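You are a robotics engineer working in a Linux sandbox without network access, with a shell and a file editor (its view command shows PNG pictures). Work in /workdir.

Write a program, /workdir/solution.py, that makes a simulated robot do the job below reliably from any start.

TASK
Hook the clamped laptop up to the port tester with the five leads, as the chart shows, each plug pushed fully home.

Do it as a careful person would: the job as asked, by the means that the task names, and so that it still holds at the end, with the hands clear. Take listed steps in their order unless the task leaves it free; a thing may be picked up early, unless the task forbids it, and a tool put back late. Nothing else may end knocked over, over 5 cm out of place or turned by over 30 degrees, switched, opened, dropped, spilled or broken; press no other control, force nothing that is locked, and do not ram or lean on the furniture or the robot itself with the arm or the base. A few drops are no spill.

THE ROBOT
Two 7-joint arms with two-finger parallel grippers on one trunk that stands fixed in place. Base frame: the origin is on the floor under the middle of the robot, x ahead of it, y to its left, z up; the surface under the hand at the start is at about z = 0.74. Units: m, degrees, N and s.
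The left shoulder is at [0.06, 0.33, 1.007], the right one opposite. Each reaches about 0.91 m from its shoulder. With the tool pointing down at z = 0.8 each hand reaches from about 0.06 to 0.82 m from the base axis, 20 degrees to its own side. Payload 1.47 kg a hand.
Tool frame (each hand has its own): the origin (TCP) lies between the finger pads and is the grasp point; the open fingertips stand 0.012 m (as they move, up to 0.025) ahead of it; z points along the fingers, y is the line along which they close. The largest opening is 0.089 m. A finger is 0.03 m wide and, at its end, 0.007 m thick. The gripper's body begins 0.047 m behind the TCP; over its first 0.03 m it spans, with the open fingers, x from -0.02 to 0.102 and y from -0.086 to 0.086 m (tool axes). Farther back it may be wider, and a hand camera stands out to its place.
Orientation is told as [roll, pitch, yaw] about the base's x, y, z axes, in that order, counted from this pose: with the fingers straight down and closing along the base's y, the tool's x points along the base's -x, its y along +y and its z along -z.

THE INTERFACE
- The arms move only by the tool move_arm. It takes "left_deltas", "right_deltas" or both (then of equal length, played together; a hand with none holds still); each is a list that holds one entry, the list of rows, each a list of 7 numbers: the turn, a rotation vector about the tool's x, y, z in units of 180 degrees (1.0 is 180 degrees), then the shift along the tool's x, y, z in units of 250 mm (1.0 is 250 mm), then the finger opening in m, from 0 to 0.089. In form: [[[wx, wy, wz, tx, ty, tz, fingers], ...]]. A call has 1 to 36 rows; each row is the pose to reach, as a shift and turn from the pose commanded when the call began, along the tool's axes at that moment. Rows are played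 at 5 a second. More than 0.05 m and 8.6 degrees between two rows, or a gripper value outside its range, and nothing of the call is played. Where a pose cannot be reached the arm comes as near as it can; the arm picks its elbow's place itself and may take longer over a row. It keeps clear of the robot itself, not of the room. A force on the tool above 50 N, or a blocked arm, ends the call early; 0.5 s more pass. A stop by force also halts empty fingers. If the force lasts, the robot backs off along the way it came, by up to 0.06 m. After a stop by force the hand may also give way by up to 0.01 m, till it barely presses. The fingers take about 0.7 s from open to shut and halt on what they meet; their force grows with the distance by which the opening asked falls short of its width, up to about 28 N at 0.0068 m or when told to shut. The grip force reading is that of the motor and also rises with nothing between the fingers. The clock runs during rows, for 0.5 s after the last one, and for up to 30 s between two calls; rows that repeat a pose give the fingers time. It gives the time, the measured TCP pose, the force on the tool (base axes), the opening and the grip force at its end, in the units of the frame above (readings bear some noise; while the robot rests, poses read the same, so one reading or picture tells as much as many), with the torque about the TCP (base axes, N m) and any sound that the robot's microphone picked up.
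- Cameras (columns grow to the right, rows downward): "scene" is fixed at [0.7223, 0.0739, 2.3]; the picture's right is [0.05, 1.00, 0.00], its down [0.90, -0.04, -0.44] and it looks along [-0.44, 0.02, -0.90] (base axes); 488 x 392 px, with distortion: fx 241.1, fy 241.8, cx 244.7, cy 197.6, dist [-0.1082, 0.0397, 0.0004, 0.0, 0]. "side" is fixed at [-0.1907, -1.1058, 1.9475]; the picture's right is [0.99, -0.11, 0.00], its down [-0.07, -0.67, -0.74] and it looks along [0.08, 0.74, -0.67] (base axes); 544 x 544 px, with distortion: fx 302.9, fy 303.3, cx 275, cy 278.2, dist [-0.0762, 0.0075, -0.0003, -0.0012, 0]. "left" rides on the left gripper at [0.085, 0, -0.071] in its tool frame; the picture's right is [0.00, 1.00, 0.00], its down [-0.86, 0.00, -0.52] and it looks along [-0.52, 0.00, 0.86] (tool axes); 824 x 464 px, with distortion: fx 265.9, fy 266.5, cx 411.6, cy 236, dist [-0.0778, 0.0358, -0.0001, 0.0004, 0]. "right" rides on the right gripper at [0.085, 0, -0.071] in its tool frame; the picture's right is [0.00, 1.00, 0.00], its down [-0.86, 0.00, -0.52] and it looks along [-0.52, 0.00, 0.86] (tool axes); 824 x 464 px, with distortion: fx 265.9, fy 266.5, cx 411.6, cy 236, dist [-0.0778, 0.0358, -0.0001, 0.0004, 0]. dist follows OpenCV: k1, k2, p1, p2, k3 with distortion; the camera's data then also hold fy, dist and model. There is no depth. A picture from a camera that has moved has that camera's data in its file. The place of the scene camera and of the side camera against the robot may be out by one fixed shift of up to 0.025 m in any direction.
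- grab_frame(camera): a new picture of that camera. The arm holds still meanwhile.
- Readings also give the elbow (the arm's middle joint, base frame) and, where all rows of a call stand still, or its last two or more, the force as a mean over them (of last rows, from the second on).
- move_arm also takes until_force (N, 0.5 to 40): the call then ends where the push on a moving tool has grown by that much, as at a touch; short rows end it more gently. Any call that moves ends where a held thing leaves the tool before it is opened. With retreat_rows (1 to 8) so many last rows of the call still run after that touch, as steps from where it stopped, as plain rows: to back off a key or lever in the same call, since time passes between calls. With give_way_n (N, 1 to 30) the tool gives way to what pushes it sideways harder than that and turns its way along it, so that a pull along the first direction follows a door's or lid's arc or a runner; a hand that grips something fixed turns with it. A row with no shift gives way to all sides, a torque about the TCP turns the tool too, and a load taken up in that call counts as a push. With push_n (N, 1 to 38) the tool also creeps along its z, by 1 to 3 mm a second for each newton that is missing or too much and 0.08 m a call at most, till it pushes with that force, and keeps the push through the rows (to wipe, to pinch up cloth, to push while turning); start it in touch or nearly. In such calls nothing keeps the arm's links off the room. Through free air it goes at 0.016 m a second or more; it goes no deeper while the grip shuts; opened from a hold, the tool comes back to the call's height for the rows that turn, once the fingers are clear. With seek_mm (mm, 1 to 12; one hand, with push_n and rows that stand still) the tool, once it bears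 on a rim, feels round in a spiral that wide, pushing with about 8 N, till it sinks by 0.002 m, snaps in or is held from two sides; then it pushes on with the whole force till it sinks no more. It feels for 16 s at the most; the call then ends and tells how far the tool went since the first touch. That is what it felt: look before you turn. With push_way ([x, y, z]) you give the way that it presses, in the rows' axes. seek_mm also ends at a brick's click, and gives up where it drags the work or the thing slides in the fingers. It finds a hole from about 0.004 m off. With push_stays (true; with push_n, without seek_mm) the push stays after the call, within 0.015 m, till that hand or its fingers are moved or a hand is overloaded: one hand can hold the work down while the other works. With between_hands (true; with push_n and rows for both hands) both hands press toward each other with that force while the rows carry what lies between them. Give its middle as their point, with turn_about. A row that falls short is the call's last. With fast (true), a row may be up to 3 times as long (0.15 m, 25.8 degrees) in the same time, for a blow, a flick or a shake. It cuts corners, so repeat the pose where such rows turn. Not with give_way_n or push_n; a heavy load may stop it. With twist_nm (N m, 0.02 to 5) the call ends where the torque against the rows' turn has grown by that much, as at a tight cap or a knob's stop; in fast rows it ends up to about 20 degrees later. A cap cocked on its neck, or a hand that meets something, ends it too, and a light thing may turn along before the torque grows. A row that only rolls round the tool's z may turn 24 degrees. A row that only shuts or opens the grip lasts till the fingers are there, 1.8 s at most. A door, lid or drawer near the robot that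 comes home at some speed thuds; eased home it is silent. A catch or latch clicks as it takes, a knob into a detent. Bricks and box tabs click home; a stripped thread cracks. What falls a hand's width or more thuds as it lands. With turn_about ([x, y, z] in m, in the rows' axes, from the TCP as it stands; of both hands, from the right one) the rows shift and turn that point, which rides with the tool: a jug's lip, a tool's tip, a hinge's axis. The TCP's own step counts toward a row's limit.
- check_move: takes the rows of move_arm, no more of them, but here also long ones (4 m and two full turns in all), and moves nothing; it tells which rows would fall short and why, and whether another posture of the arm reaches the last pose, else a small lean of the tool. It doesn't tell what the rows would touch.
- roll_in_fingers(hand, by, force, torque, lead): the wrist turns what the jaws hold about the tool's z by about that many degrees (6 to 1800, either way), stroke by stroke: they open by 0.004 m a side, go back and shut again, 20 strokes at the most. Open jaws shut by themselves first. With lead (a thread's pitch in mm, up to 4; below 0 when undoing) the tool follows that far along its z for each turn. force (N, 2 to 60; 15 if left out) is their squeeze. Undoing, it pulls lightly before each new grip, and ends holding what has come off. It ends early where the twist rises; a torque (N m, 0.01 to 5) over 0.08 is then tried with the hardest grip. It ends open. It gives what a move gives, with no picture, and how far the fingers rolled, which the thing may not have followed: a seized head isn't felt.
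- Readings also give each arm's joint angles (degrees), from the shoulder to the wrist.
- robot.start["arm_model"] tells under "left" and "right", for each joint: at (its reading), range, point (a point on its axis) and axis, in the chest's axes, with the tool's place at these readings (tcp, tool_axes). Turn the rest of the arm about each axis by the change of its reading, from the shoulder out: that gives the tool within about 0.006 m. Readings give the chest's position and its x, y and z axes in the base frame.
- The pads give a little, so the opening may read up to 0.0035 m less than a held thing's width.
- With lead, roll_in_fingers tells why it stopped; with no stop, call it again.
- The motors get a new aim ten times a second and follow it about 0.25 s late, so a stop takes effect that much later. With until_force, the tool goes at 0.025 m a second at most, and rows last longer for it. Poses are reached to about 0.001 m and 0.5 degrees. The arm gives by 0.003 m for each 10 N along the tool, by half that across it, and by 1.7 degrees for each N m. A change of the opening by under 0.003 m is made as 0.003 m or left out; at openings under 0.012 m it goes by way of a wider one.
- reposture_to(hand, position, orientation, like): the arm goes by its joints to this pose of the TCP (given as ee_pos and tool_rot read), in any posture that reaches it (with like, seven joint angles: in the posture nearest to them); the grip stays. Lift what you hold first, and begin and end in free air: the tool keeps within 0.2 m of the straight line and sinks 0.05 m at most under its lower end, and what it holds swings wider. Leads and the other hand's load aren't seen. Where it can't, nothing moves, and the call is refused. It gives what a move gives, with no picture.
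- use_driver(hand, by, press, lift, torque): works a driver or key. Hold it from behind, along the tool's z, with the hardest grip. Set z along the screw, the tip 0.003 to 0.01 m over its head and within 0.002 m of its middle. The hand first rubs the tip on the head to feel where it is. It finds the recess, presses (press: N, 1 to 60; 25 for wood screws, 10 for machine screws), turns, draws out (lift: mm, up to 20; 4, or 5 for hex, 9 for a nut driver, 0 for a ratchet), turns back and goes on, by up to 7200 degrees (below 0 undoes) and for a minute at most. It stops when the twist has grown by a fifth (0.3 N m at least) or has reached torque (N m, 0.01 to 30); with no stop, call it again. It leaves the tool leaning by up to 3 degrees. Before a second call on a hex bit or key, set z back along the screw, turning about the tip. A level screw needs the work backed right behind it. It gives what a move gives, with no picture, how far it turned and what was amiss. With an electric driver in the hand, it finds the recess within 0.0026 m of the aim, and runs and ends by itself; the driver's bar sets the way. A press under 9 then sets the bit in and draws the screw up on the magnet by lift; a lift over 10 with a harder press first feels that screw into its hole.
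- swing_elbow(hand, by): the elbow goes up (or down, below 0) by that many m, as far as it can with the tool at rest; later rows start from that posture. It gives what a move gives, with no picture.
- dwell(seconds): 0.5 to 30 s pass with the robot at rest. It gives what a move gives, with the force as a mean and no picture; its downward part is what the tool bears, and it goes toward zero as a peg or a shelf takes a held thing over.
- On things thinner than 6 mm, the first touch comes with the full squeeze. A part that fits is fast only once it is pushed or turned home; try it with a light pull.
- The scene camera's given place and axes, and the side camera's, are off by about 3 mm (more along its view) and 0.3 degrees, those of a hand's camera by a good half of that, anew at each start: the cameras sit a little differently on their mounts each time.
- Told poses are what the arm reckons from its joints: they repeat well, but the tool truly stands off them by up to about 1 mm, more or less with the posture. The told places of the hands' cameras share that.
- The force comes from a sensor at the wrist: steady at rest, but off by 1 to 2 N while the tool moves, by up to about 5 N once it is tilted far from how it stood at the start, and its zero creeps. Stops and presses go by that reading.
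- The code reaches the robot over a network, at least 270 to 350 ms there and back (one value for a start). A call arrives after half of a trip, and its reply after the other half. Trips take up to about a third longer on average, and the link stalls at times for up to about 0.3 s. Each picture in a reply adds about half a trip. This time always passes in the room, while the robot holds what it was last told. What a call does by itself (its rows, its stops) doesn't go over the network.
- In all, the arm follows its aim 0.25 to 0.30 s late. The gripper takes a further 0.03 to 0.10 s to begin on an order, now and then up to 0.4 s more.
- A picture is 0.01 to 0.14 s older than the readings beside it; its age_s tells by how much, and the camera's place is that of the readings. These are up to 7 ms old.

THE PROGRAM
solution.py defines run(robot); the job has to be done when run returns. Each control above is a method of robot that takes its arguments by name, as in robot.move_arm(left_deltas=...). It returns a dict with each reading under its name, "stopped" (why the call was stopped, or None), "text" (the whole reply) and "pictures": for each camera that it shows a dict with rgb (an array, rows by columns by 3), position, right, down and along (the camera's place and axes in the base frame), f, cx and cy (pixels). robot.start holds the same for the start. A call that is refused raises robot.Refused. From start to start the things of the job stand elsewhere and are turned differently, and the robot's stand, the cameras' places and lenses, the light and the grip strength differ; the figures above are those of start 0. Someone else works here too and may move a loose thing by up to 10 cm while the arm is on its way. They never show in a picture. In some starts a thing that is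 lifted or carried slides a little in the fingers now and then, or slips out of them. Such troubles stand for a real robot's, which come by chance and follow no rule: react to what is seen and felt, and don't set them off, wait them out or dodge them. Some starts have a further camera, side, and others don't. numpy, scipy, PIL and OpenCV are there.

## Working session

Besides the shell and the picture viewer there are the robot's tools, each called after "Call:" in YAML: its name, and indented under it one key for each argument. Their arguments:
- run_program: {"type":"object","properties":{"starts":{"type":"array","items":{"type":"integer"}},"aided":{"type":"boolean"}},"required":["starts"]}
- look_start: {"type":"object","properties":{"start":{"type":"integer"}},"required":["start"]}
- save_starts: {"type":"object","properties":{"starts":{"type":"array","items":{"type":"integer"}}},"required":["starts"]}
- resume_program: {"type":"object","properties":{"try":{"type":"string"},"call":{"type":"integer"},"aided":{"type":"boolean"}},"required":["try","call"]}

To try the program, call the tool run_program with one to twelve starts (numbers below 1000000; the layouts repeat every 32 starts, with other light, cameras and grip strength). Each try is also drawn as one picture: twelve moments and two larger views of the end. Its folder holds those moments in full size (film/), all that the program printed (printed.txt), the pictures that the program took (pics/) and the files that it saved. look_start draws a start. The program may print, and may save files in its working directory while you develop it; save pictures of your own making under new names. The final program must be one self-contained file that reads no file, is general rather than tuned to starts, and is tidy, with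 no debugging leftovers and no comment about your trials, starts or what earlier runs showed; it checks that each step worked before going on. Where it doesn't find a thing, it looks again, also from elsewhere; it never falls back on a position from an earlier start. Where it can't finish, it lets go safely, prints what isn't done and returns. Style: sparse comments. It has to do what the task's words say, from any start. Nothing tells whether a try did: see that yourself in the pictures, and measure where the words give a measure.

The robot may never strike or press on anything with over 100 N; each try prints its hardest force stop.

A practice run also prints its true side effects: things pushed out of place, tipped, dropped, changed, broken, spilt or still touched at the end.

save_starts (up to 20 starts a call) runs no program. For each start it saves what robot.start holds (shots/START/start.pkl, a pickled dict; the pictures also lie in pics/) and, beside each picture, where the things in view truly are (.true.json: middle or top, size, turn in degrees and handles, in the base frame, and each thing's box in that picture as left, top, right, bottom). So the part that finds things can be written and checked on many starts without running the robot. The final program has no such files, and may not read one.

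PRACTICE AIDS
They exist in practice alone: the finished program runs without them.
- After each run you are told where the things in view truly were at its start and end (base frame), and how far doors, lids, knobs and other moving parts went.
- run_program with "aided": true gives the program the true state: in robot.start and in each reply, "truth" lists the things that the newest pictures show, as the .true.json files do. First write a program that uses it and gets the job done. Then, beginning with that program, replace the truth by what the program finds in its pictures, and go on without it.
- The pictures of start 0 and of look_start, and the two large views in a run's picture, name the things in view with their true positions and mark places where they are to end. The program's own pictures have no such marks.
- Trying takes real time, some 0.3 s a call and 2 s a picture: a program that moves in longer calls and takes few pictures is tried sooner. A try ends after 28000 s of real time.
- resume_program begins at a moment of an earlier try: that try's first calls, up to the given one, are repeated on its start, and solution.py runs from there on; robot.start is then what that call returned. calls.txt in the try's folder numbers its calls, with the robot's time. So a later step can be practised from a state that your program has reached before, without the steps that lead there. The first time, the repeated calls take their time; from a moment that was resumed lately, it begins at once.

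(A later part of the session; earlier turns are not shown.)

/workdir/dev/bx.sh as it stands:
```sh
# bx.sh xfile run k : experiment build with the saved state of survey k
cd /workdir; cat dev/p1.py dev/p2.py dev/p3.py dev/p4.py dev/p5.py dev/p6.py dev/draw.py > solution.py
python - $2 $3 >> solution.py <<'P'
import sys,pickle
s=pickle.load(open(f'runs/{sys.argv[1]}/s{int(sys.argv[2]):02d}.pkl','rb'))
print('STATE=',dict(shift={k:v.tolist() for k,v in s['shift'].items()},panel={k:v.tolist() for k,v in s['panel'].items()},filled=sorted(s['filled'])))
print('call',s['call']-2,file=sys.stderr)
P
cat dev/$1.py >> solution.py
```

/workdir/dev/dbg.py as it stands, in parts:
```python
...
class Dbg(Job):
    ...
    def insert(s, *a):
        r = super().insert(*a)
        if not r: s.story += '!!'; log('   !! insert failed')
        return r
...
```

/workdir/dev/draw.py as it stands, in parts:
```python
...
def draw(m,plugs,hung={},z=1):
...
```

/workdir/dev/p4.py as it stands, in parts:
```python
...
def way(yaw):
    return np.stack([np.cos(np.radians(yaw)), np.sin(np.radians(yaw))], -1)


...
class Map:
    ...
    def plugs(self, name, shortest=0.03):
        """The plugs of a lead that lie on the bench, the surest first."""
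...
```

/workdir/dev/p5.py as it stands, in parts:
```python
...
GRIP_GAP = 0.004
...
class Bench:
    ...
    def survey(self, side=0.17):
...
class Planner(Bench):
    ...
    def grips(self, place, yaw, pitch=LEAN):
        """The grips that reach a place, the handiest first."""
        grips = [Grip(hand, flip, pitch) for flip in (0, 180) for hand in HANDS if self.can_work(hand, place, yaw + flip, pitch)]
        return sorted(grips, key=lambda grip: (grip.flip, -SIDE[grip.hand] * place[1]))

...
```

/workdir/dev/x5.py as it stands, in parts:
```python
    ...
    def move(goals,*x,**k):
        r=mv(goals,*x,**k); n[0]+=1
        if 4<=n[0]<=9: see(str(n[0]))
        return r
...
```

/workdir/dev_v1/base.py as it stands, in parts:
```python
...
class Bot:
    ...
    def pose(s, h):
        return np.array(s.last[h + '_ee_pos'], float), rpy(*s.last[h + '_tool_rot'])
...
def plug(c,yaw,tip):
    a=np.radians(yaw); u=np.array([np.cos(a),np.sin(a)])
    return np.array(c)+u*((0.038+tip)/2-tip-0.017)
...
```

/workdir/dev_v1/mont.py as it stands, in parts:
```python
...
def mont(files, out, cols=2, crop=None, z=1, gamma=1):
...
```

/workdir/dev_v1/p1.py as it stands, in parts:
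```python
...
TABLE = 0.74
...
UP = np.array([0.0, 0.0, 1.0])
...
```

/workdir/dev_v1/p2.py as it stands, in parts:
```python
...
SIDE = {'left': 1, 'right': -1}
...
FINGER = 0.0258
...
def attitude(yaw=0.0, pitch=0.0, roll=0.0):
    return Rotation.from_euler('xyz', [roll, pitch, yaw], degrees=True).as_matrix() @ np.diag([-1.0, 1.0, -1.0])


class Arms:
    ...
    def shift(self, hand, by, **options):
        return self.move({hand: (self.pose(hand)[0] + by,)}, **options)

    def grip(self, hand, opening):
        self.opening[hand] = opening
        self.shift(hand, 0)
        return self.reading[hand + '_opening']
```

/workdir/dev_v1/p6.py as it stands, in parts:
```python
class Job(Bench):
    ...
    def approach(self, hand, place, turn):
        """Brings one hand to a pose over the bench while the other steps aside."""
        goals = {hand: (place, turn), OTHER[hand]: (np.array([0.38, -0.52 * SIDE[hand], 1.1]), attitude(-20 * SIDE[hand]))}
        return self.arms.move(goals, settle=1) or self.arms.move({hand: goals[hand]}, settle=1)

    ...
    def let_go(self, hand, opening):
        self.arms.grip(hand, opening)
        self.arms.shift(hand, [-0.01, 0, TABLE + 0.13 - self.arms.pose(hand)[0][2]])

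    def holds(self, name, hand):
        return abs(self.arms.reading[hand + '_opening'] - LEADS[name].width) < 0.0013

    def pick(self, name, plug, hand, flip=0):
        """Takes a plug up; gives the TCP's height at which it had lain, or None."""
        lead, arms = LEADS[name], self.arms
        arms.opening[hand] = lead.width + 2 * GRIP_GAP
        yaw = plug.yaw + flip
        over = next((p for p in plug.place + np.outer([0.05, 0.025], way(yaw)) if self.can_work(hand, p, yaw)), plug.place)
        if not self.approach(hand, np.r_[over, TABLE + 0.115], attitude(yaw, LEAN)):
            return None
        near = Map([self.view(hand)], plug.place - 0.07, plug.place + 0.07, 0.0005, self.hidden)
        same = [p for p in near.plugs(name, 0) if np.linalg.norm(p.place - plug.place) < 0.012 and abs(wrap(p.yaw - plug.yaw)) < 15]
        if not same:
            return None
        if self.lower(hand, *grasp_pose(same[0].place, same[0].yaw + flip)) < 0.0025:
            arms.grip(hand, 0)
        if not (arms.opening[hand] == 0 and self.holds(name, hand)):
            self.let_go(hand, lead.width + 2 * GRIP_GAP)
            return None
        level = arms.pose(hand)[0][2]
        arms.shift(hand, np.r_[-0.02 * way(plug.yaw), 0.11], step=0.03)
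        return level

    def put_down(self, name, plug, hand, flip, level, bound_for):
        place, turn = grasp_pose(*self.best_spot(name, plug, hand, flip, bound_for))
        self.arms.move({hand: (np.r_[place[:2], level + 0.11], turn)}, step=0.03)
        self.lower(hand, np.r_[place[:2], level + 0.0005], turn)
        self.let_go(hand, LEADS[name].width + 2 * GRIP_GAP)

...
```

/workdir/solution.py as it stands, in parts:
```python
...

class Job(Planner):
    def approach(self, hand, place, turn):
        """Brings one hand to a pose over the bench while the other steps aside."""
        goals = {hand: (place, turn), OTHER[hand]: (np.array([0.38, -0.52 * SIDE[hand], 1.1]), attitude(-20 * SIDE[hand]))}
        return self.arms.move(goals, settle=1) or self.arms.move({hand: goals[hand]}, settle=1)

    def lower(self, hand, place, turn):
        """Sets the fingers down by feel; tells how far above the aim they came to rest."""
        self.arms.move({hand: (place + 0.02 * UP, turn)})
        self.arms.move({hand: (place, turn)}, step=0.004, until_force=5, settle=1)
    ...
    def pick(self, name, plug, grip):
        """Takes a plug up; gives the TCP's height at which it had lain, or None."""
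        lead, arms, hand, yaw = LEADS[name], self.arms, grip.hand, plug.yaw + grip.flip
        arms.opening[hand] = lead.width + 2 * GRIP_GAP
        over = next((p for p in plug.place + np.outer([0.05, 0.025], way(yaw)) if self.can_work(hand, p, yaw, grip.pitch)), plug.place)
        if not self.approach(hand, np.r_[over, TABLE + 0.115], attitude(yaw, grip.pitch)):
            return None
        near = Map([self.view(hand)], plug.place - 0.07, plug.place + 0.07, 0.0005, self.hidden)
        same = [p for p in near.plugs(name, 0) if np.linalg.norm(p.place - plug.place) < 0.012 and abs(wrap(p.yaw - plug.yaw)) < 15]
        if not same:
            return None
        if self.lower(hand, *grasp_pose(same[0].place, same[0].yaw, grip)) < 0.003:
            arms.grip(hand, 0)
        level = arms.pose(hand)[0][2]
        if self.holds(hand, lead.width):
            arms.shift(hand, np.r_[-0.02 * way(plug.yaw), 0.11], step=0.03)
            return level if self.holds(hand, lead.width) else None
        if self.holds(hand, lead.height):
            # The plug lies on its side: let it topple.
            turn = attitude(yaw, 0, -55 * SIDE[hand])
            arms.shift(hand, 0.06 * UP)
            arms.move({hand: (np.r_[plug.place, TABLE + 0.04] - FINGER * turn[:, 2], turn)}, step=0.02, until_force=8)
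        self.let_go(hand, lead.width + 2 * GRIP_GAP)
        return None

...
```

```bash
cd /workdir && cat > dev/x7.py <<'E'

np.set_printoptions(precision=1,suppress=True,linewidth=200)
def restore(robot,s):
    j=Job(robot); j.shift={k:np.array(v) for k,v in s['shift'].items()}; j.panel={k:np.array(v) for k,v in s['panel'].items()}; j.filled=set(map(tuple,s['filled'])); return j
def run(robot):
    j=restore(robot,STATE); a=j.arms; j.survey()
    r=robot.grab_frame(camera='right'); print([(t['centre'],t['size'],t.get('yaw')) for t in r['truth'] if t['name']=='network plug'])
    p=np.array([j.face-0.28,j.middle+0.2]); h='left'
    for op in (0.014,0.03):
      a.opening[h]=op
      j.approach(h,np.r_[p,TABLE+0.12],attitude(0))
      for roll in (-45,-60,-75):
        turn=attitude(0,0,roll)
        ok=a.move({h:(np.r_[p,TABLE+0.085]-FINGER*turn[:,2],turn)})
        a.move({h:(np.r_[p,TABLE]-FINGER*turn[:,2],turn)},step=0.003,until_force=3)
        q,R=a.pose(h); print(op,roll,ok,'tip height',((q+FINGER*R[:,2])[2]-TABLE)*1000,a.reading[h+'_moment'],a.reading[h+'_force'])
        if roll==-60: robot.grab_frame(camera='right')
        a.shift(h,0.06*UP)
E
sh dev/bx.sh x7 018_start4 31
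```

```text
call 370
```

Call:
resume_program:
  try: "018_start4"
  call: 370
  aided: true

```text
start 4: the program ran to its end; ended at 817 s after 26 calls; force stops 0; side effects: none; picture: runs/021_start4/film.png
truly, at the start (base frame, m): power lead middle [0.298, -0.005, 0.741]; power plug middle [0.433, 0.02, 0.746], turned -92.0 degrees; power plug middle [0.431, -0.038, 0.746], turned -92.0 degrees; network lead middle [0.439, -0.336, 0.744]; network plug middle [0.577, -0.317, 0.747], turned -92.0 degrees; network plug middle [0.572, -0.374, 0.747], turned -92.0 degrees; video lead middle [0.383, 0.006, 0.745]; video plug middle [0.518, -0.008, 0.746], turned -112.0 degrees; video plug middle [0.497, -0.062, 0.746], turned -112.0 degrees; data lead middle [0.479, 0.096, 0.743]; data plug middle [0.6, 0.159, 0.745], turned -75.0 degrees; data plug middle [0.615, 0.103, 0.745], turned -75.0 degrees; sound lead middle [0.421, -0.259, 0.744]; sound plug middle [0.52, -0.162, 0.745], turned -54.0 degrees; sound plug middle [0.554, -0.21, 0.745], turned -58.0 degrees; swab tube middle [0.625, -0.437, 0.784], turned -90.0 degrees
truly, at the end (base frame, m): power lead middle [0.519, 0.029, 0.76]; power plug middle [0.621, 0.193, 0.782], turned -89.0 degrees; power plug middle [0.621, -0.134, 0.782], turned -90.0 degrees; network lead middle [0.462, -0.173, 0.746]; network plug middle [0.561, -0.292, 0.747], turned -150.0 degrees; network plug middle [0.44, -0.158, 0.748], turned 57.0 degrees; video lead middle [0.519, -0.037, 0.759]; video plug middle [0.62, 0.127, 0.782], turned -90.0 degrees; video plug middle [0.62, -0.199, 0.782], turned -91.0 degrees; data lead middle [0.53, -0.085, 0.766]; data plug middle [0.62, 0.094, 0.782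], turned -90.0 degrees; data plug middle [0.621, -0.266, 0.782], turned -90.0 degrees; sound lead middle [0.53, -0.12, 0.762]; sound plug middle [0.623, 0.061, 0.782], turned -89.0 degrees; sound plug middle [0.623, -0.298, 0.782], turned -91.0 degrees; screen cloth middle [0.425, -0.575, 0.756], its own corners [[0.397, -0.458, 0.741], [0.429, -0.552, 0.741], [0.515, -0.7, 0.743], [0.36, -0.547, 0.742]], 28% lying open
[([0.561, -0.292, 0.747], [0.016, 0.014, 0.051], -150.0), ([0.44, -0.158, 0.748], [0.016, 0.014, 0.051], 57.0)]
0.014 -45 True tip height 8.993186529409725 [-0.09, 0.0, -0.02] [0.4, -0.1, 0.5]
0.014 -60 True tip height 17.639035902744517 [-0.09, 0.01, -0.01] [0.1, 0.3, -0.3]
0.014 -75 True tip height 39.135519191065725 [-0.03, 0.0, -0.03] [0.2, 0.5, 0.3]
0.03 -45 True tip height 14.557089623078557 [-0.06, 0.01, -0.01] [-0.1, 0.4, 0.2]
0.03 -60 True tip height 22.039192609533465 [-0.11, 0.04, -0.05] [0.2, 0.1, -0.6]
0.03 -75 True tip height 44.79208567995296 [0.05, 0.0, -0.06] [0.4, 0.5, 0.8]
```

```bash
cd /workdir && python - <<'E'
p6=open('dev/p6.py').read()
a=p6.index("        if self.holds(hand, lead.height):");b=p6.index("        self.let_go(hand, lead.width + 2 * GRIP_GAP)\n        return None")
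p6=p6[:a]+'''        if self.holds(hand, lead.height):
            self.tip_over(lead, hand, lie[0], lie[1] + grip.flip)
'''+p6[b:]
p6=p6.replace('''    def put_down(''','''    def tip_over(self, lead, hand, place, yaw):
        """Takes a plug that lies on its side by its upper edge, leans it past its balance and lets it settle."""
        arms, high = self.arms, lead.width - 0.005
        side = np.sign(way(yaw + 90) @ [-0.8, 0.6 * SIDE[hand]])
        upright, leaning = attitude(yaw), attitude(yaw, 0, -52 * side)
        arms.grip(hand, lead.height + 2 * GRIP_GAP)
        arms.move({hand: (np.r_[place, TABLE + high + FINGER], upright)}, step=0.01, settle=1)
        arms.grip(hand, 0)
        arms.shift(hand, 0.025 * UP)
        arms.move({hand: (np.r_[place, TABLE + 0.035] - FINGER * leaning[:, 2], leaning)})
        arms.move({hand: (np.r_[place, TABLE + 0.013] - FINGER * leaning[:, 2], leaning)}, step=0.002, until_force=2, settle=1)
        arms.opening[hand] = lead.height + 2 * GRIP_GAP
        arms.shift(hand, 0.003 * UP, step=0.001)
        arms.shift(hand, np.r_[0.025 * side * way(yaw + 90), 0.005], step=0.004)
        arms.move({hand: (arms.pose(hand)[0] + 0.08 * UP, upright)})

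    def put_down(''')
open('dev/p6.py','w').write(p6)
E
cat > dev/x7.py <<'E'

np.set_printoptions(precision=1,suppress=True,linewidth=200)
def restore(robot,s):
    j=Job(robot); j.shift={k:np.array(v) for k,v in s['shift'].items()}; j.panel={k:np.array(v) for k,v in s['panel'].items()}; j.filled=set(map(tuple,s['filled'])); return j
def run(robot):
    j=restore(robot,STATE); a=j.arms
    pl=a.play
    def play(c,**k):
        pl(c,**k)
        if TALK: h=list(c)[0]; q,R=a.pose(h); print('  tip',((q+FINGER*R[:,2])[2]-TABLE)*1000//0.1/10,a.reading[h+'_tool_rot'],a.reading[h+'_opening'],(a.reading['stopped'] or '')[:30]); robot.grab_frame(camera=h)
    a.play=play; TALK=False
    to=j.tip_over
    def tip(*x):
        nonlocal TALK
        TALK=True; to(*x); TALK=False
    j.tip_over=tip
    for i in range(3):
        j.survey(); plug=j.plugs['network'][0]; g=j.grips(plug.place,plug.yaw)[0]
        lv=j.pick('network',plug,g); print(g,lv)
        if lv: break
E
sh dev/bx.sh x7 018_start4 31
```

```text
call 370
```

Call:
resume_program:
  try: "018_start4"
  call: 370

```text
start 4: the program ran to its end; ended at 879 s after 84 calls; force stops 0; side effects: none; picture: runs/022_start4/film.png
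truly, at the start (base frame, m): power lead middle [0.298, -0.005, 0.741]; power plug middle [0.433, 0.02, 0.746], turned -92.0 degrees; power plug middle [0.431, -0.038, 0.746], turned -92.0 degrees; network lead middle [0.439, -0.336, 0.744]; network plug middle [0.577, -0.317, 0.747], turned -92.0 degrees; network plug middle [0.572, -0.374, 0.747], turned -92.0 degrees; video lead middle [0.383, 0.006, 0.745]; video plug middle [0.518, -0.008, 0.746], turned -112.0 degrees; video plug middle [0.497, -0.062, 0.746], turned -112.0 degrees; data lead middle [0.479, 0.096, 0.743]; data plug middle [0.6, 0.159, 0.745], turned -75.0 degrees; data plug middle [0.615, 0.103, 0.745], turned -75.0 degrees; sound lead middle [0.421, -0.259, 0.744]; sound plug middle [0.52, -0.162, 0.745], turned -54.0 degrees; sound plug middle [0.554, -0.21, 0.745], turned -58.0 degrees; swab tube middle [0.625, -0.437, 0.784], turned -90.0 degrees
truly, at the end (base frame, m): power lead middle [0.519, 0.029, 0.76]; power plug middle [0.621, 0.193, 0.782], turned -89.0 degrees; power plug middle [0.621, -0.134, 0.782], turned -90.0 degrees; network lead middle [0.463, -0.172, 0.746]; network plug middle [0.561, -0.292, 0.747], turned -150.0 degrees; network plug middle [0.455, -0.157, 0.748], turned 48.0 degrees; video lead middle [0.519, -0.037, 0.759]; video plug middle [0.62, 0.127, 0.782], turned -90.0 degrees; video plug middle [0.62, -0.199, 0.782], turned -91.0 degrees; data lead middle [0.53, -0.085, 0.766]; data plug middle [0.62, 0.094, 0.782], turned -90.0 degrees; data plug middle [0.621, -0.266, 0.782], turned -90.0 degrees; sound lead middle [0.53, -0.12, 0.762]; sound plug middle [0.623, 0.061, 0.782], turned -89.0 degrees; sound plug middle [0.623, -0.298, 0.782], turned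 -91.0 degrees; screen cloth middle [0.425, -0.575, 0.756], its own corners [[0.397, -0.458, 0.741], [0.429, -0.552, 0.741], [0.515, -0.7, 0.743], [0.36, -0.547, 0.742]], 28% lying open
  tip 3.2 [0.2, -15.1, 101.8] 0.022 
  tip 10.7 [-0.3, 0.0, 101.8] 0.022 
  tip 10.7 [-0.3, 0.0, 101.7] 0.014 
  tip 35.8 [-0.2, 0.0, 101.7] 0.014 
  tip 35.4 [-52.0, 0.3, 102.2] 0.014 
  tip 13.1 [-51.9, -0.3, 101.7] 0.014 
  tip 15.6 [-51.8, -0.3, 101.6] 0.022 
  tip 21.6 [-51.9, -0.3, 101.6] 0.022 
  tip 91.3 [-0.3, 0.3, 102.0] 0.022 
Grip(hand='left', flip=0, pitch=-15) None
  tip 3.1 [0.1, -14.9, 83.3] 0.022 
  tip 10.9 [-0.2, -0.1, 83.7] 0.022 
  tip 11.1 [-0.1, 0.0, 83.7] 0.014 
  tip 35.7 [-0.1, -0.1, 83.7] 0.014 
  tip 35.3 [-52.0, 0.0, 83.5] 0.014 
  tip 12.6 [-52.0, 0.0, 83.5] 0.014 
  tip 15.4 [-52.0, 0.0, 83.5] 0.022 
  tip 21.0 [-52.0, 0.0, 83.5] 0.022 
  tip 90.8 [0.0, 0.3, 83.5] 0.022 
Grip(hand='left', flip=0, pitch=-15) None
  tip 5.6 [-0.3, -15.2, 81.7] 0.022 
  tip 10.1 [0.1, 0.2, 81.2] 0.022 
  tip 10.2 [0.1, 0.2, 81.2] 0.014 
  tip 34.5 [0.2, 0.2, 81.2] 0.014 
  tip 35.7 [-52.3, 0.2, 81.1] 0.014 
  tip 13.4 [-52.1, -0.2, 81.1] 0.014 
  tip 16.3 [-51.8, -0.2, 81.3] 0.022 
  tip 21.4 [-51.9, -0.1, 81.3] 0.022 
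  tip 91.1 [-0.1, 0.2, 81.3] 0.022 
Grip(hand='left', flip=0, pitch=-15) None
```

```bash
cd /workdir && ls runs/022_start4/pics/*.png | head -20 | tr '\n' ' ' && python - <<'E'
import sys,glob,cv2; sys.path.insert(0,'dev'); import mont
fs=sorted(glob.glob('runs/022_start4/pics/*left.png'),key=lambda f:int(f.split('/')[-1].split('_')[0]))
fs=fs[-20:-10]
mont.mont([cv2.resize(cv2.imread(f)[180:440,290:540],None,fx=1.5,fy=1.5) for f in fs],'v/a.png',5)
E
```

```text
runs/022_start4/pics/425_left.png runs/022_start4/pics/426_right.png runs/022_start4/pics/428_left.png runs/022_start4/pics/433_left.png runs/022_start4/pics/435_left.png runs/022_start4/pics/437_left.png runs/022_start4/pics/439_left.png runs/022_start4/pics/441_left.png runs/022_start4/pics/443_left.png runs/022_start4/pics/445_left.png runs/022_start4/pics/447_left.png runs/022_start4/pics/450_left.png runs/022_start4/pics/454_left.png runs/022_start4/pics/455_right.png runs/022_start4/pics/457_left.png runs/022_start4/pics/462_left.png runs/022_start4/pics/464_left.png runs/022_start4/pics/466_left.png runs/022_start4/pics/468_left.png runs/022_start4/pics/470_left.png 
```

View /workdir/v/a.png

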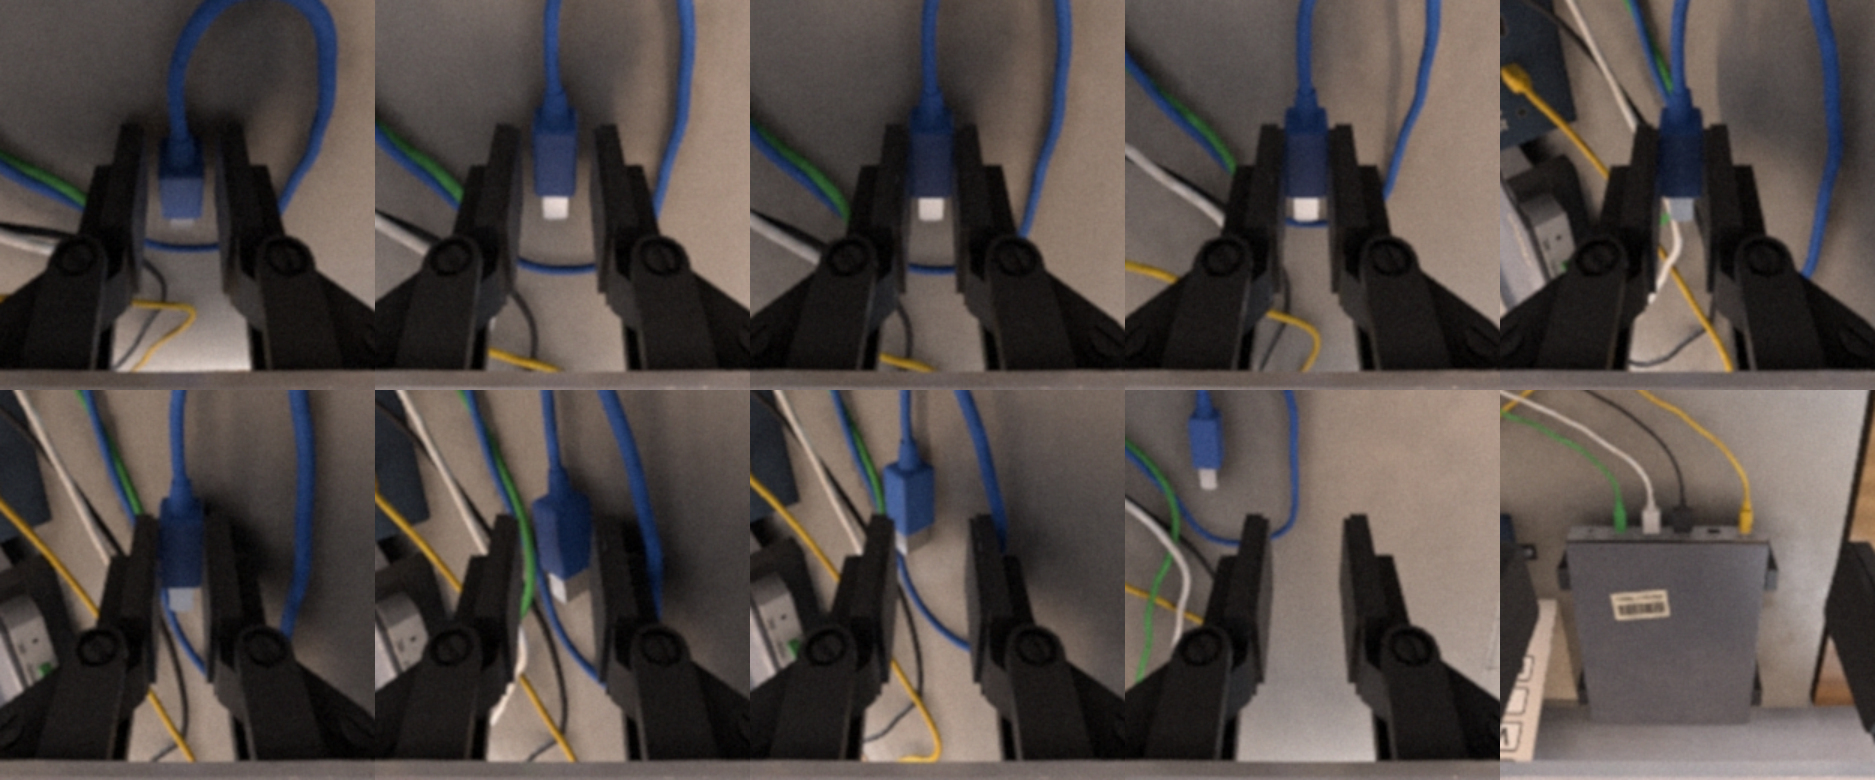

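```bash
cd /workdir && python - <<'E'
p6=open('dev/p6.py').read()
p6=p6.replace('''        arms.opening[hand] = lead.height + 2 * GRIP_GAP
        arms.shift(hand, 0.003 * UP, step=0.001)
        arms.shift(hand, np.r_[0.025 * side * way(yaw + 90), 0.005], step=0.004)
''','''        arms.grip(hand, lead.height + 0.003)
        arms.shift(hand, np.r_[0.025 * side * way(yaw + 90), 0], step=0.003)
''').replace("side = np.sign(way(yaw + 90) @ [-0.8, 0.6 * SIDE[hand]])","side = np.sign(way(yaw + 90) @ [-0.8, 0.6 * SIDE[hand]]) * self.flip").replace("class Job(Planner):","class Job(Planner):\n    flip = 1")
open('dev/p6.py','w').write(p6)
x=open('dev/x7.py').read()
x=x.replace("print('  tip',((q+FINGER*R[:,2])[2]-TABLE)*1000//0.1/10,a.reading[h+'_tool_rot'],a.reading[h+'_opening'],(a.reading['stopped'] or '')[:30]); ","print(((q+FINGER*R[:,2])[2]-TABLE)*1000//0.1/10,end=' '); ").replace("        if lv: break","        j.flip*=-1\n        if lv: break")
open('dev/x7.py','w').write(x)
E
sh dev/bx.sh x7 018_start4 31
```

```text
call 370
```

Call:
resume_program:
  try: "018_start4"
  call: 370

```text
start 4: the program ran to its end; ended at 877 s after 84 calls; force stops 0; side effects: none; picture: runs/023_start4/film.png
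truly, at the start (base frame, m): power lead middle [0.298, -0.005, 0.741]; power plug middle [0.433, 0.02, 0.746], turned -92.0 degrees; power plug middle [0.431, -0.038, 0.746], turned -92.0 degrees; network lead middle [0.439, -0.336, 0.744]; network plug middle [0.577, -0.317, 0.747], turned -92.0 degrees; network plug middle [0.572, -0.374, 0.747], turned -92.0 degrees; video lead middle [0.383, 0.006, 0.745]; video plug middle [0.518, -0.008, 0.746], turned -112.0 degrees; video plug middle [0.497, -0.062, 0.746], turned -112.0 degrees; data lead middle [0.479, 0.096, 0.743]; data plug middle [0.6, 0.159, 0.745], turned -75.0 degrees; data plug middle [0.615, 0.103, 0.745], turned -75.0 degrees; sound lead middle [0.421, -0.259, 0.744]; sound plug middle [0.52, -0.162, 0.745], turned -54.0 degrees; sound plug middle [0.554, -0.21, 0.745], turned -58.0 degrees; swab tube middle [0.625, -0.437, 0.784], turned -90.0 degrees
truly, at the end (base frame, m): power lead middle [0.519, 0.029, 0.76]; power plug middle [0.621, 0.193, 0.782], turned -89.0 degrees; power plug middle [0.621, -0.134, 0.782], turned -90.0 degrees; network lead middle [0.451, -0.172, 0.746]; network plug middle [0.561, -0.292, 0.747], turned -150.0 degrees; network plug middle [0.432, -0.164, 0.748], turned 43.0 degrees; video lead middle [0.519, -0.037, 0.759]; video plug middle [0.62, 0.127, 0.782], turned -90.0 degrees; video plug middle [0.62, -0.199, 0.782], turned -91.0 degrees; data lead middle [0.529, -0.085, 0.766]; data plug middle [0.62, 0.094, 0.782], turned -90.0 degrees; data plug middle [0.621, -0.266, 0.782], turned -90.0 degrees; sound lead middle [0.53, -0.12, 0.762]; sound plug middle [0.623, 0.061, 0.782], turned -89.0 degrees; sound plug middle [0.623, -0.298, 0.782], turned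 -91.0 degrees; screen cloth middle [0.425, -0.575, 0.756], its own corners [[0.397, -0.458, 0.741], [0.429, -0.552, 0.741], [0.515, -0.7, 0.743], [0.36, -0.547, 0.742]], 28% lying open
3.4 11.0 10.8 36.2 34.8 12.9 13.2 13.4 83.4 Grip(hand='left', flip=0, pitch=-15) None
3.8 11.3 11.1 36.7 33.4 31.8 32.2 32.3 109.5 Grip(hand='left', flip=0, pitch=-15) None
3.7 10.7 10.7 34.7 36.3 12.0 12.5 12.8 82.3 Grip(hand='left', flip=0, pitch=-15) None
```

```bash
cd /workdir && python - <<'E'
import sys,glob,cv2; sys.path.insert(0,'dev'); import mont
fs=sorted(glob.glob('runs/023_start4/pics/*left.png'),key=lambda f:int(f.split('/')[-1].split('_')[0]))
print(len(fs))
fs=[fs[i+k] for i in (0,11,22) for k in (6,7,8,9,10)]
mont.mont([cv2.resize(cv2.imread(f)[160:380,290:540],None,fx=1.3,fy=1.3) for f in fs],'v/a.png',5)
E
```

```text
33
```

View /workdir/v/a.png

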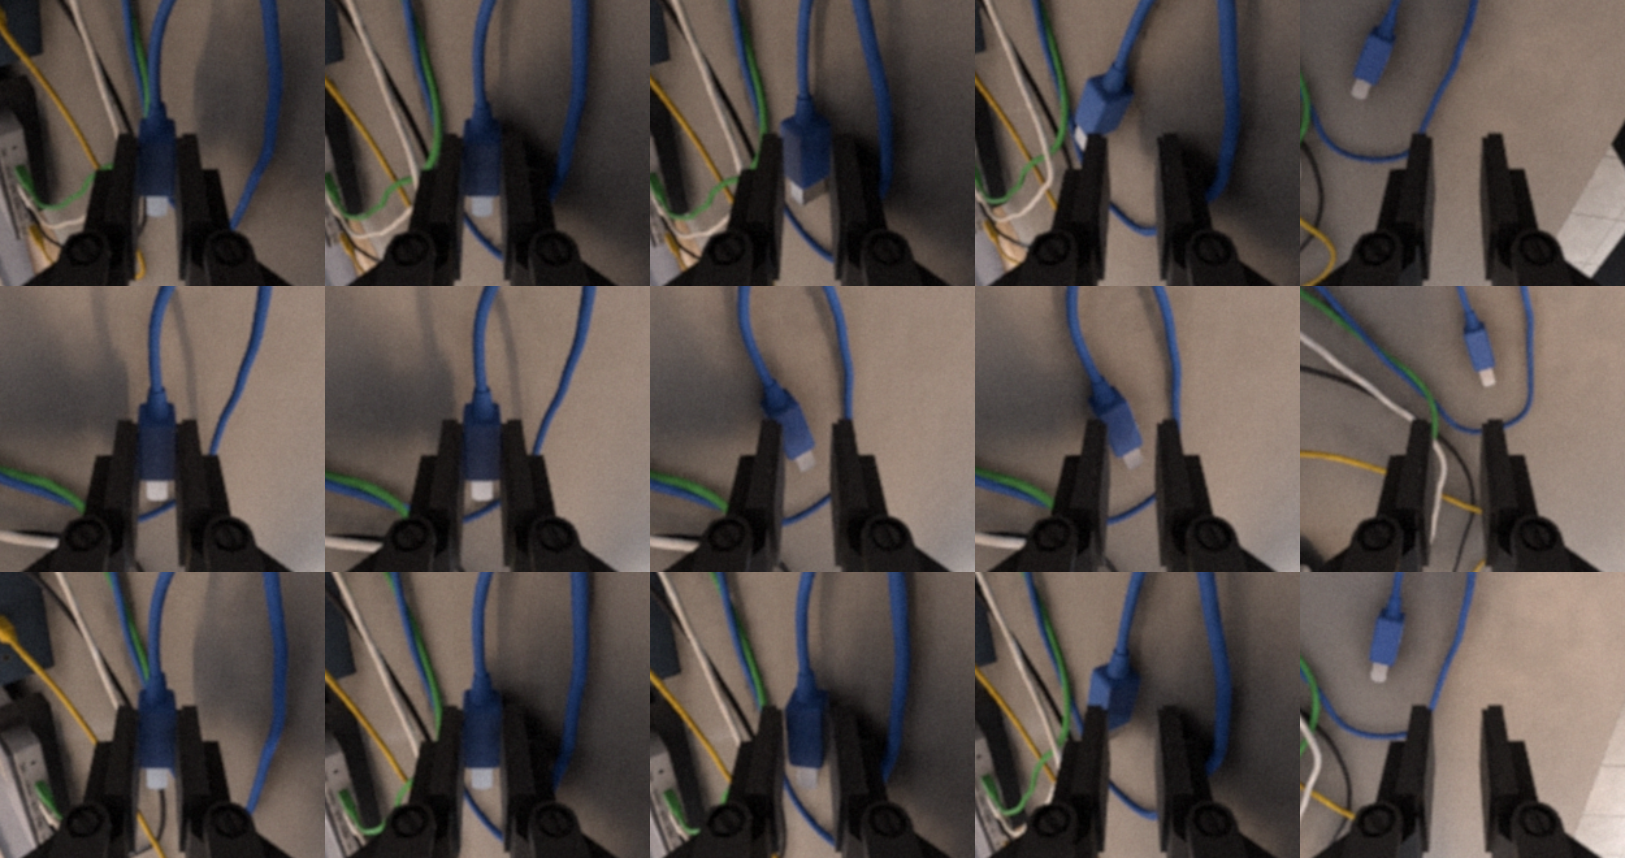

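```bash
cd /workdir && cat > dev/x7.py <<'E'

np.set_printoptions(precision=1,suppress=True,linewidth=200)
def restore(robot,s):
    j=Job(robot); j.shift={k:np.array(v) for k,v in s['shift'].items()}; j.panel={k:np.array(v) for k,v in s['panel'].items()}; j.filled=set(map(tuple,s['filled'])); return j
def run(robot):
    j=restore(robot,STATE); a=arms=j.arms
    def see(h):
        q,R=a.pose(h); r=robot.grab_frame(camera=h); print(((q+FINGER*R[:,2])[2]-TABLE)*1000//0.1/10,(a.reading['stopped'] or '')[:8],end='; ')
    def tip(lead,hand,place,yaw):
        high=lead.width-0.005
        arms.grip(hand, lead.height + 2 * GRIP_GAP)
        arms.move({hand: (np.r_[place, TABLE + high + FINGER], attitude(yaw))}, step=0.01, settle=1)
        arms.grip(hand, 0)
        arms.shift(hand, 0.06 * UP)
        place=np.array([j.face-0.27,j.middle+0.03]); yaw=90; side=j.flip
        upright, leaning = attitude(yaw), attitude(yaw, 0, -55 * side)
        arms.move({hand: (np.r_[place, TABLE + 0.06+FINGER], upright)},step=0.02)
        arms.move({hand: (np.r_[place, TABLE + 0.035] - FINGER * leaning[:, 2], leaning)},settle=2); see(hand)
        arms.move({hand: (np.r_[place, TABLE + 0.0145] - FINGER * leaning[:, 2], leaning)}, step=0.002, until_force=4, settle=1); see(hand)
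        arms.grip(hand, lead.height + 0.003); see(hand)
        arms.shift(hand, np.r_[0.025 * side * way(yaw + 90), 0], step=0.003); see(hand)
        arms.move({hand: (arms.pose(hand)[0] + 0.08 * UP, upright)}); see(hand)
    j.tip_over=tip; j.flip=-1
    for i in range(3):
        j.survey(); plug=j.plugs['network'][0]; g=j.grips(plug.place,plug.yaw)[0]
        lv=j.pick('network',plug,g); print(g,lv)
        j.flip*=-1
        if lv: break
E
sh dev/bx.sh x7 018_start4 31
```

```text
call 370
```

Call:
resume_program:
  try: "018_start4"
  call: 370

```text
start 4: the program ran to its end; ended at 875 s after 76 calls; force stops 0; side effects: none; picture: runs/024_start4/film.png
truly, at the start (base frame, m): power lead middle [0.298, -0.005, 0.741]; power plug middle [0.433, 0.02, 0.746], turned -92.0 degrees; power plug middle [0.431, -0.038, 0.746], turned -92.0 degrees; network lead middle [0.439, -0.336, 0.744]; network plug middle [0.577, -0.317, 0.747], turned -92.0 degrees; network plug middle [0.572, -0.374, 0.747], turned -92.0 degrees; video lead middle [0.383, 0.006, 0.745]; video plug middle [0.518, -0.008, 0.746], turned -112.0 degrees; video plug middle [0.497, -0.062, 0.746], turned -112.0 degrees; data lead middle [0.479, 0.096, 0.743]; data plug middle [0.6, 0.159, 0.745], turned -75.0 degrees; data plug middle [0.615, 0.103, 0.745], turned -75.0 degrees; sound lead middle [0.421, -0.259, 0.744]; sound plug middle [0.52, -0.162, 0.745], turned -54.0 degrees; sound plug middle [0.554, -0.21, 0.745], turned -58.0 degrees; swab tube middle [0.625, -0.437, 0.784], turned -90.0 degrees
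truly, at the end (base frame, m): power lead middle [0.52, 0.031, 0.76]; power plug middle [0.621, 0.193, 0.782], turned -89.0 degrees; power plug middle [0.621, -0.134, 0.782], turned -90.0 degrees; network lead middle [0.441, -0.127, 0.746]; network plug middle [0.56, -0.291, 0.747], turned -150.0 degrees; network plug middle [0.396, -0.084, 0.748], turned 13.0 degrees; video lead middle [0.52, -0.036, 0.759]; video plug middle [0.62, 0.127, 0.782], turned -90.0 degrees; video plug middle [0.62, -0.199, 0.782], turned -91.0 degrees; data lead middle [0.53, -0.085, 0.765]; data plug middle [0.62, 0.093, 0.782], turned -90.0 degrees; data plug middle [0.621, -0.266, 0.782], turned -90.0 degrees; sound lead middle [0.53, -0.119, 0.761]; sound plug middle [0.623, 0.061, 0.782], turned -89.0 degrees; sound plug middle [0.623, -0.298, 0.782], turned -91.0 degrees
34.6 ; 15.1 ; 14.6 ; 14.6 ; 83.4 ; Grip(hand='left', flip=0, pitch=-15) None
34.7 ; 15.0 ; 15.0 ; 14.6 ; 83.5 ; Grip(hand='left', flip=0, pitch=-15) None
54.5 ; 53.2 ; 53.2 ; 53.6 ; 133.4 ; Grip(hand='right', flip=0, pitch=-15) None
```

```bash
cd /workdir && python - <<'E'
import sys,glob,cv2; sys.path.insert(0,'dev'); import mont
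fs=sorted(glob.glob('runs/024_start4/pics/*.png'),key=lambda f:int(f.split('/')[-1].split('_')[0]))
print(len(fs))
fs=[fs[i+k] for i in (0,8) for k in (2,4,5,6,7)]
mont.mont([cv2.resize(cv2.imread(f)[60:380,250:570],None,fx=1.1,fy=1.1) for f in fs],'v/a.png',5)
E
```

```text
24
```

View /workdir/v/a.png

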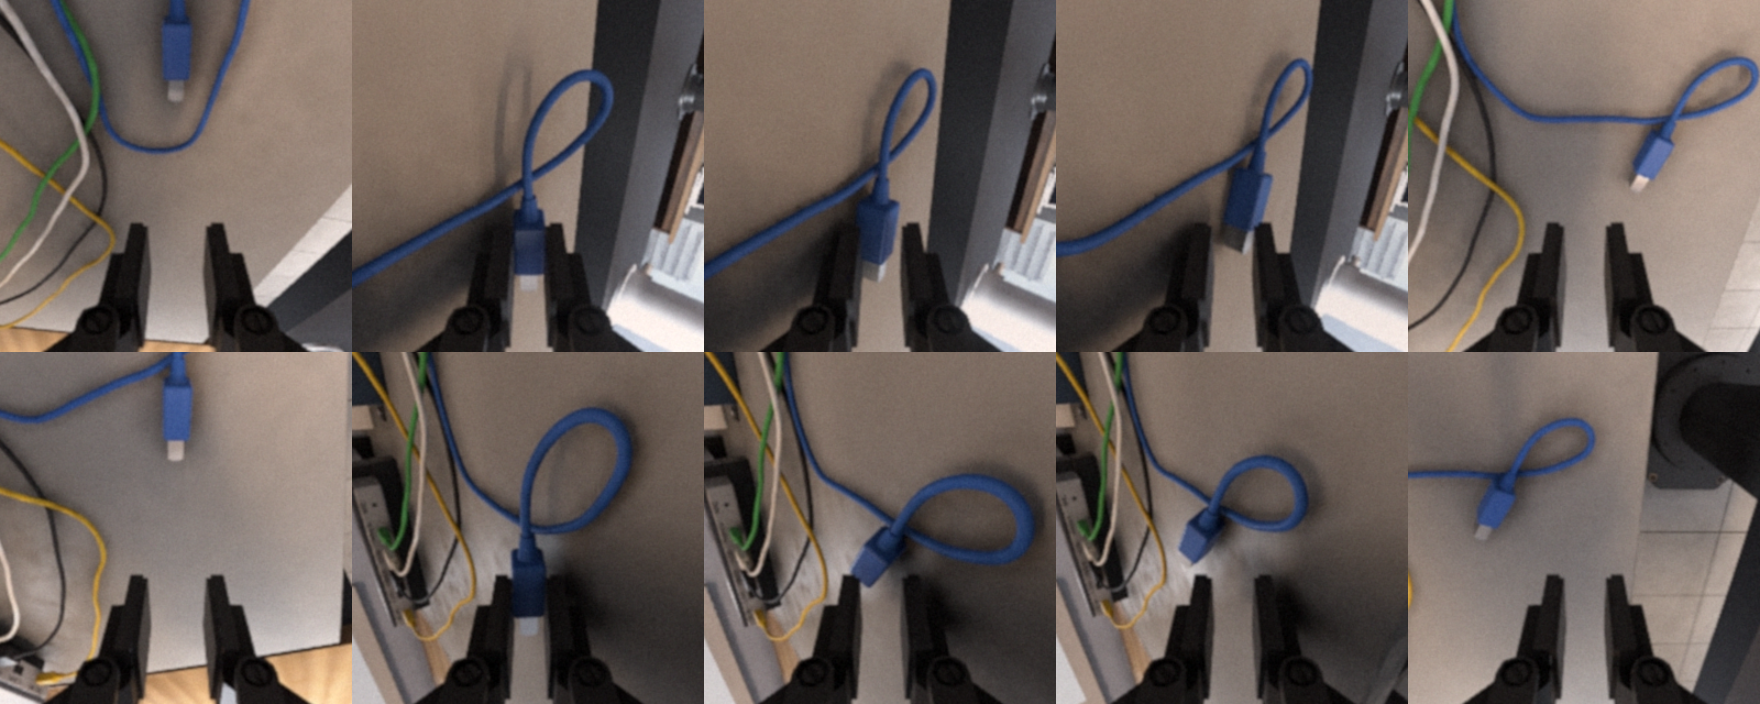

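```bash
cd /workdir && cat > dev/x7.py <<'E'

np.set_printoptions(precision=1,suppress=True,linewidth=200)
def restore(robot,s):
    j=Job(robot); j.shift={k:np.array(v) for k,v in s['shift'].items()}; j.panel={k:np.array(v) for k,v in s['panel'].items()}; j.filled=set(map(tuple,s['filled'])); return j
def run(robot):
    j=restore(robot,STATE); a=arms=j.arms
    def see(h):
        q,R=a.pose(h); r=robot.grab_frame(camera=h); print(((q+FINGER*R[:,2])[2]-TABLE)*1000//0.1/10,(a.reading['stopped'] or '')[:8],end='; ')
    def tip(lead,hand,place,yaw):
        print('on side',hand,round(yaw))
        high=lead.width-0.005
        arms.grip(hand, lead.height + 2 * GRIP_GAP)
        arms.move({hand: (np.r_[place, TABLE + high + FINGER], attitude(yaw))}, step=0.01, settle=1)
        arms.grip(hand, 0)
        arms.shift(hand, 0.1 * UP)
        place=np.array([j.face-0.28,j.middle-0.17]); side=j.flip
        arms.move({hand: (np.r_[place, TABLE + 0.1+FINGER], attitude((yaw-70)/2))},step=0.02); yaw=-70
        upright, leaning = attitude(yaw), attitude(yaw, 0, -55 * side)
        print(arms.move({hand: (np.r_[place, TABLE + 0.06+FINGER], upright)},step=0.02))
        arms.move({hand: (np.r_[place, TABLE + 0.035] - FINGER * leaning[:, 2], leaning)},settle=2); see(hand)
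        arms.move({hand: (np.r_[place, TABLE + 0.0145] - FINGER * leaning[:, 2], leaning)}, step=0.002, until_force=4, settle=1); see(hand)
        arms.grip(hand, lead.height + 0.003); see(hand)
        arms.shift(hand, np.r_[0.025 * side * way(yaw + 90), 0], step=0.003); see(hand)
        arms.move({hand: (arms.pose(hand)[0] + 0.08 * UP, upright)}); see(hand)
    j.tip_over=tip; j.flip=1
    for i in range(3):
        j.survey(); cv2.imwrite(f'm{i:02d}.png',draw(j.map,j.plugs,j.hung)[0]); plug=min(j.plugs['network'],key=lambda p:p.place[0]); g=j.grips(plug.place,plug.yaw)[0]
        lv=j.pick('network',plug,g); print(g,lv)
        j.flip*=-1
        if lv: break
E
sh dev/bx.sh x7 018_start4 31
```

```text
call 370
```

Call:
resume_program:
  try: "018_start4"
  call: 370

```text
start 4: the program ran to its end; ended at 886 s after 81 calls; force stops 0; side effects: none; picture: runs/025_start4/film.png
truly, at the start (base frame, m): power lead middle [0.298, -0.005, 0.741]; power plug middle [0.433, 0.02, 0.746], turned -92.0 degrees; power plug middle [0.431, -0.038, 0.746], turned -92.0 degrees; network lead middle [0.439, -0.336, 0.744]; network plug middle [0.577, -0.317, 0.747], turned -92.0 degrees; network plug middle [0.572, -0.374, 0.747], turned -92.0 degrees; video lead middle [0.383, 0.006, 0.745]; video plug middle [0.518, -0.008, 0.746], turned -112.0 degrees; video plug middle [0.497, -0.062, 0.746], turned -112.0 degrees; data lead middle [0.479, 0.096, 0.743]; data plug middle [0.6, 0.159, 0.745], turned -75.0 degrees; data plug middle [0.615, 0.103, 0.745], turned -75.0 degrees; sound lead middle [0.421, -0.259, 0.744]; sound plug middle [0.52, -0.162, 0.745], turned -54.0 degrees; sound plug middle [0.554, -0.21, 0.745], turned -58.0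 degrees; swab tube middle [0.625, -0.437, 0.784], turned -90.0 degrees
truly, at the end (base frame, m): power lead middle [0.519, 0.029, 0.76]; power plug middle [0.621, 0.193, 0.782], turned -89.0 degrees; power plug middle [0.621, -0.134, 0.782], turned -90.0 degrees; network lead middle [0.432, -0.149, 0.746]; network plug middle [0.56, -0.292, 0.747], turned -150.0 degrees; network plug middle [0.352, -0.218, 0.748], turned -116.0 degrees; video lead middle [0.519, -0.037, 0.759]; video plug middle [0.62, 0.127, 0.782], turned -90.0 degrees; video plug middle [0.62, -0.199, 0.782], turned -91.0 degrees; data lead middle [0.53, -0.085, 0.766]; data plug middle [0.62, 0.093, 0.782], turned -90.0 degrees; data plug middle [0.621, -0.266, 0.782], turned -90.0 degrees; sound lead middle [0.53, -0.12, 0.762]; sound plug middle [0.623, 0.061, 0.782], turned -89.0 degrees; sound plug middle [0.623, -0.298, 0.782], turned -91.0 degrees; swab tube middle [0.625, -0.437, 0.784], turned -90.0 degrees
on side left 102
True
35.5 ; 29.8 ; 29.9 ; 28.7 ; 98.1 ; Grip(hand='left', flip=0, pitch=-15) None
on side right -38
True
41.7 ; 22.1 ; 22.2 ; 22.1 ; 52.3 ; Grip(hand='right', flip=0, pitch=-15) None
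on side right -4
True
36.0 ; 14.2 ; 13.7 ; 13.9 ; 83.1 ; Grip(hand='right', flip=0, pitch=-15) None
```

```bash
cd /workdir && cat > dev/x7.py <<'E'

np.set_printoptions(precision=1,suppress=True,linewidth=200)
def restore(robot,s):
    j=Job(robot); j.shift={k:np.array(v) for k,v in s['shift'].items()}; j.panel={k:np.array(v) for k,v in s['panel'].items()}; j.filled=set(map(tuple,s['filled'])); return j
def run(robot):
    j=restore(robot,STATE); a=arms=j.arms
    def see(h):
        r=robot.grab_frame(camera=h); print([(t['centre'],t.get('yaw')) for t in r['truth'] if t['name']=='network plug'],a.reading[h+'_force'],(a.reading['stopped'] or '')[:8])
    def tip(lead,hand,place,yaw):
        at=lambda d,y,z:np.array([j.face-d,j.middle+y,TABLE+z+FINGER])
        arms.shift(hand,0.1*UP)
        arms.move({hand:(at(0.26,-0.1,0.1),attitude(0))},step=0.02)
        arms.move({hand:(at(0.28,0.0,0.1),attitude(-50))},step=0.02); see(hand)
        arms.move({hand:(at(0.28,0.15,0.05),attitude(0))},step=0.01,until_force=5); see(hand)
        arms.move({hand:(at(0.28,0.36,0.03),attitude(60))},step=0.01,until_force=5); see(hand)
        arms.move({hand:(at(0.28,0.36,0.004),attitude(60))},step=0.01,until_force=5)
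        arms.grip(hand,0.03); arms.shift(hand,0.1*UP); see(hand)
    j.tip_over=tip
    j.survey(); plug=min(j.plugs['network'],key=lambda p:p.place[0]); g=j.grips(plug.place,plug.yaw)[0]
    lv=j.pick('network',plug,g)
    j.survey(); cv2.imwrite(f'm00.png',draw(j.map,j.plugs,j.hung)[0]); see('left'); see('right')
E
sh dev/bx.sh x7 018_start4 31
```

```text
call 370
```

Call:
resume_program:
  try: "018_start4"
  call: 370
  aided: true

```text
start 4: the program ran to its end; ended at 811 s after 27 calls; force stops 0; side effects: none; picture: runs/026_start4/film.png
truly, at the start (base frame, m): power lead middle [0.298, -0.005, 0.741]; power plug middle [0.433, 0.02, 0.746], turned -92.0 degrees; power plug middle [0.431, -0.038, 0.746], turned -92.0 degrees; network lead middle [0.439, -0.336, 0.744]; network plug middle [0.577, -0.317, 0.747], turned -92.0 degrees; network plug middle [0.572, -0.374, 0.747], turned -92.0 degrees; video lead middle [0.383, 0.006, 0.745]; video plug middle [0.518, -0.008, 0.746], turned -112.0 degrees; video plug middle [0.497, -0.062, 0.746], turned -112.0 degrees; data lead middle [0.479, 0.096, 0.743]; data plug middle [0.6, 0.159, 0.745], turned -75.0 degrees; data plug middle [0.615, 0.103, 0.745], turned -75.0 degrees; sound lead middle [0.421, -0.259, 0.744]; sound plug middle [0.52, -0.162, 0.745], turned -54.0 degrees; sound plug middle [0.554, -0.21, 0.745], turned -58.0 degrees; swab tube middle [0.625, -0.437, 0.784], turned -90.0 degrees
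truly, at the end (base frame, m): power lead middle [0.519, 0.029, 0.76]; power plug middle [0.621, 0.193, 0.782], turned -89.0 degrees; power plug middle [0.621, -0.134, 0.782], turned -90.0 degrees; network lead middle [0.404, 0.098, 0.747]; network plug middle [0.49, -0.132, 0.753], turned 24.0 degrees; network plug middle [0.368, 0.307, 0.752], turned -103.0 degrees; video lead middle [0.52, -0.036, 0.758]; video plug middle [0.62, 0.127, 0.782], turned -90.0 degrees; video plug middle [0.62, -0.199, 0.782], turned -91.0 degrees; data lead middle [0.531, -0.084, 0.766]; data plug middle [0.62, 0.093, 0.782], turned -90.0 degrees; data plug middle [0.621, -0.266, 0.782], turned -90.0 degrees; sound lead middle [0.529, -0.117, 0.764]; sound plug middle [0.623, 0.061, 0.782], turned -89.0 degrees; sound plug middle [0.623, -0.298, 0.782], turned -91.0 degrees; swab tube middle [0.625, -0.437, 0.784], turned -90.0 degrees
[([0.56, -0.289, 0.747], -150.0), ([0.361, -0.051, 0.843], 128.0)] [0.2, 0.6, -1.1] 
[([0.508, -0.201, 0.747], -165.0), ([0.362, 0.105, 0.793], 179.0)] [0.3, 0.7, -1.1] 
[([0.489, -0.13, 0.754], 26.0), ([0.359, 0.321, 0.773], -122.0)] [0.3, 0.2, -1.0] 
[([0.49, -0.132, 0.753], 24.0), ([0.368, 0.307, 0.752], -103.0)] [0.2, 0.6, -0.7] 
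[([0.49, -0.132, 0.753], 24.0), ([0.368, 0.307, 0.752], -103.0)] [0.4, 0.5, -0.8] 
[([0.49, -0.132, 0.753], 24.0), ([0.368, 0.307, 0.752], -103.0)] [-0.2, 0.2, -0.3]
```

```bash
cd /workdir && python - <<'E'
import sys,glob,cv2; sys.path.insert(0,'dev'); import mont
fs=sorted(glob.glob('runs/026_start4/pics/*.png'),key=lambda f:int(f.split('/')[-1].split('_')[0]))
mont.mont([fs[-6],fs[-5],fs[-2],'runs/026_start4/m00.png'],'v/a.png',2)
E
```

```text
(no output)
```

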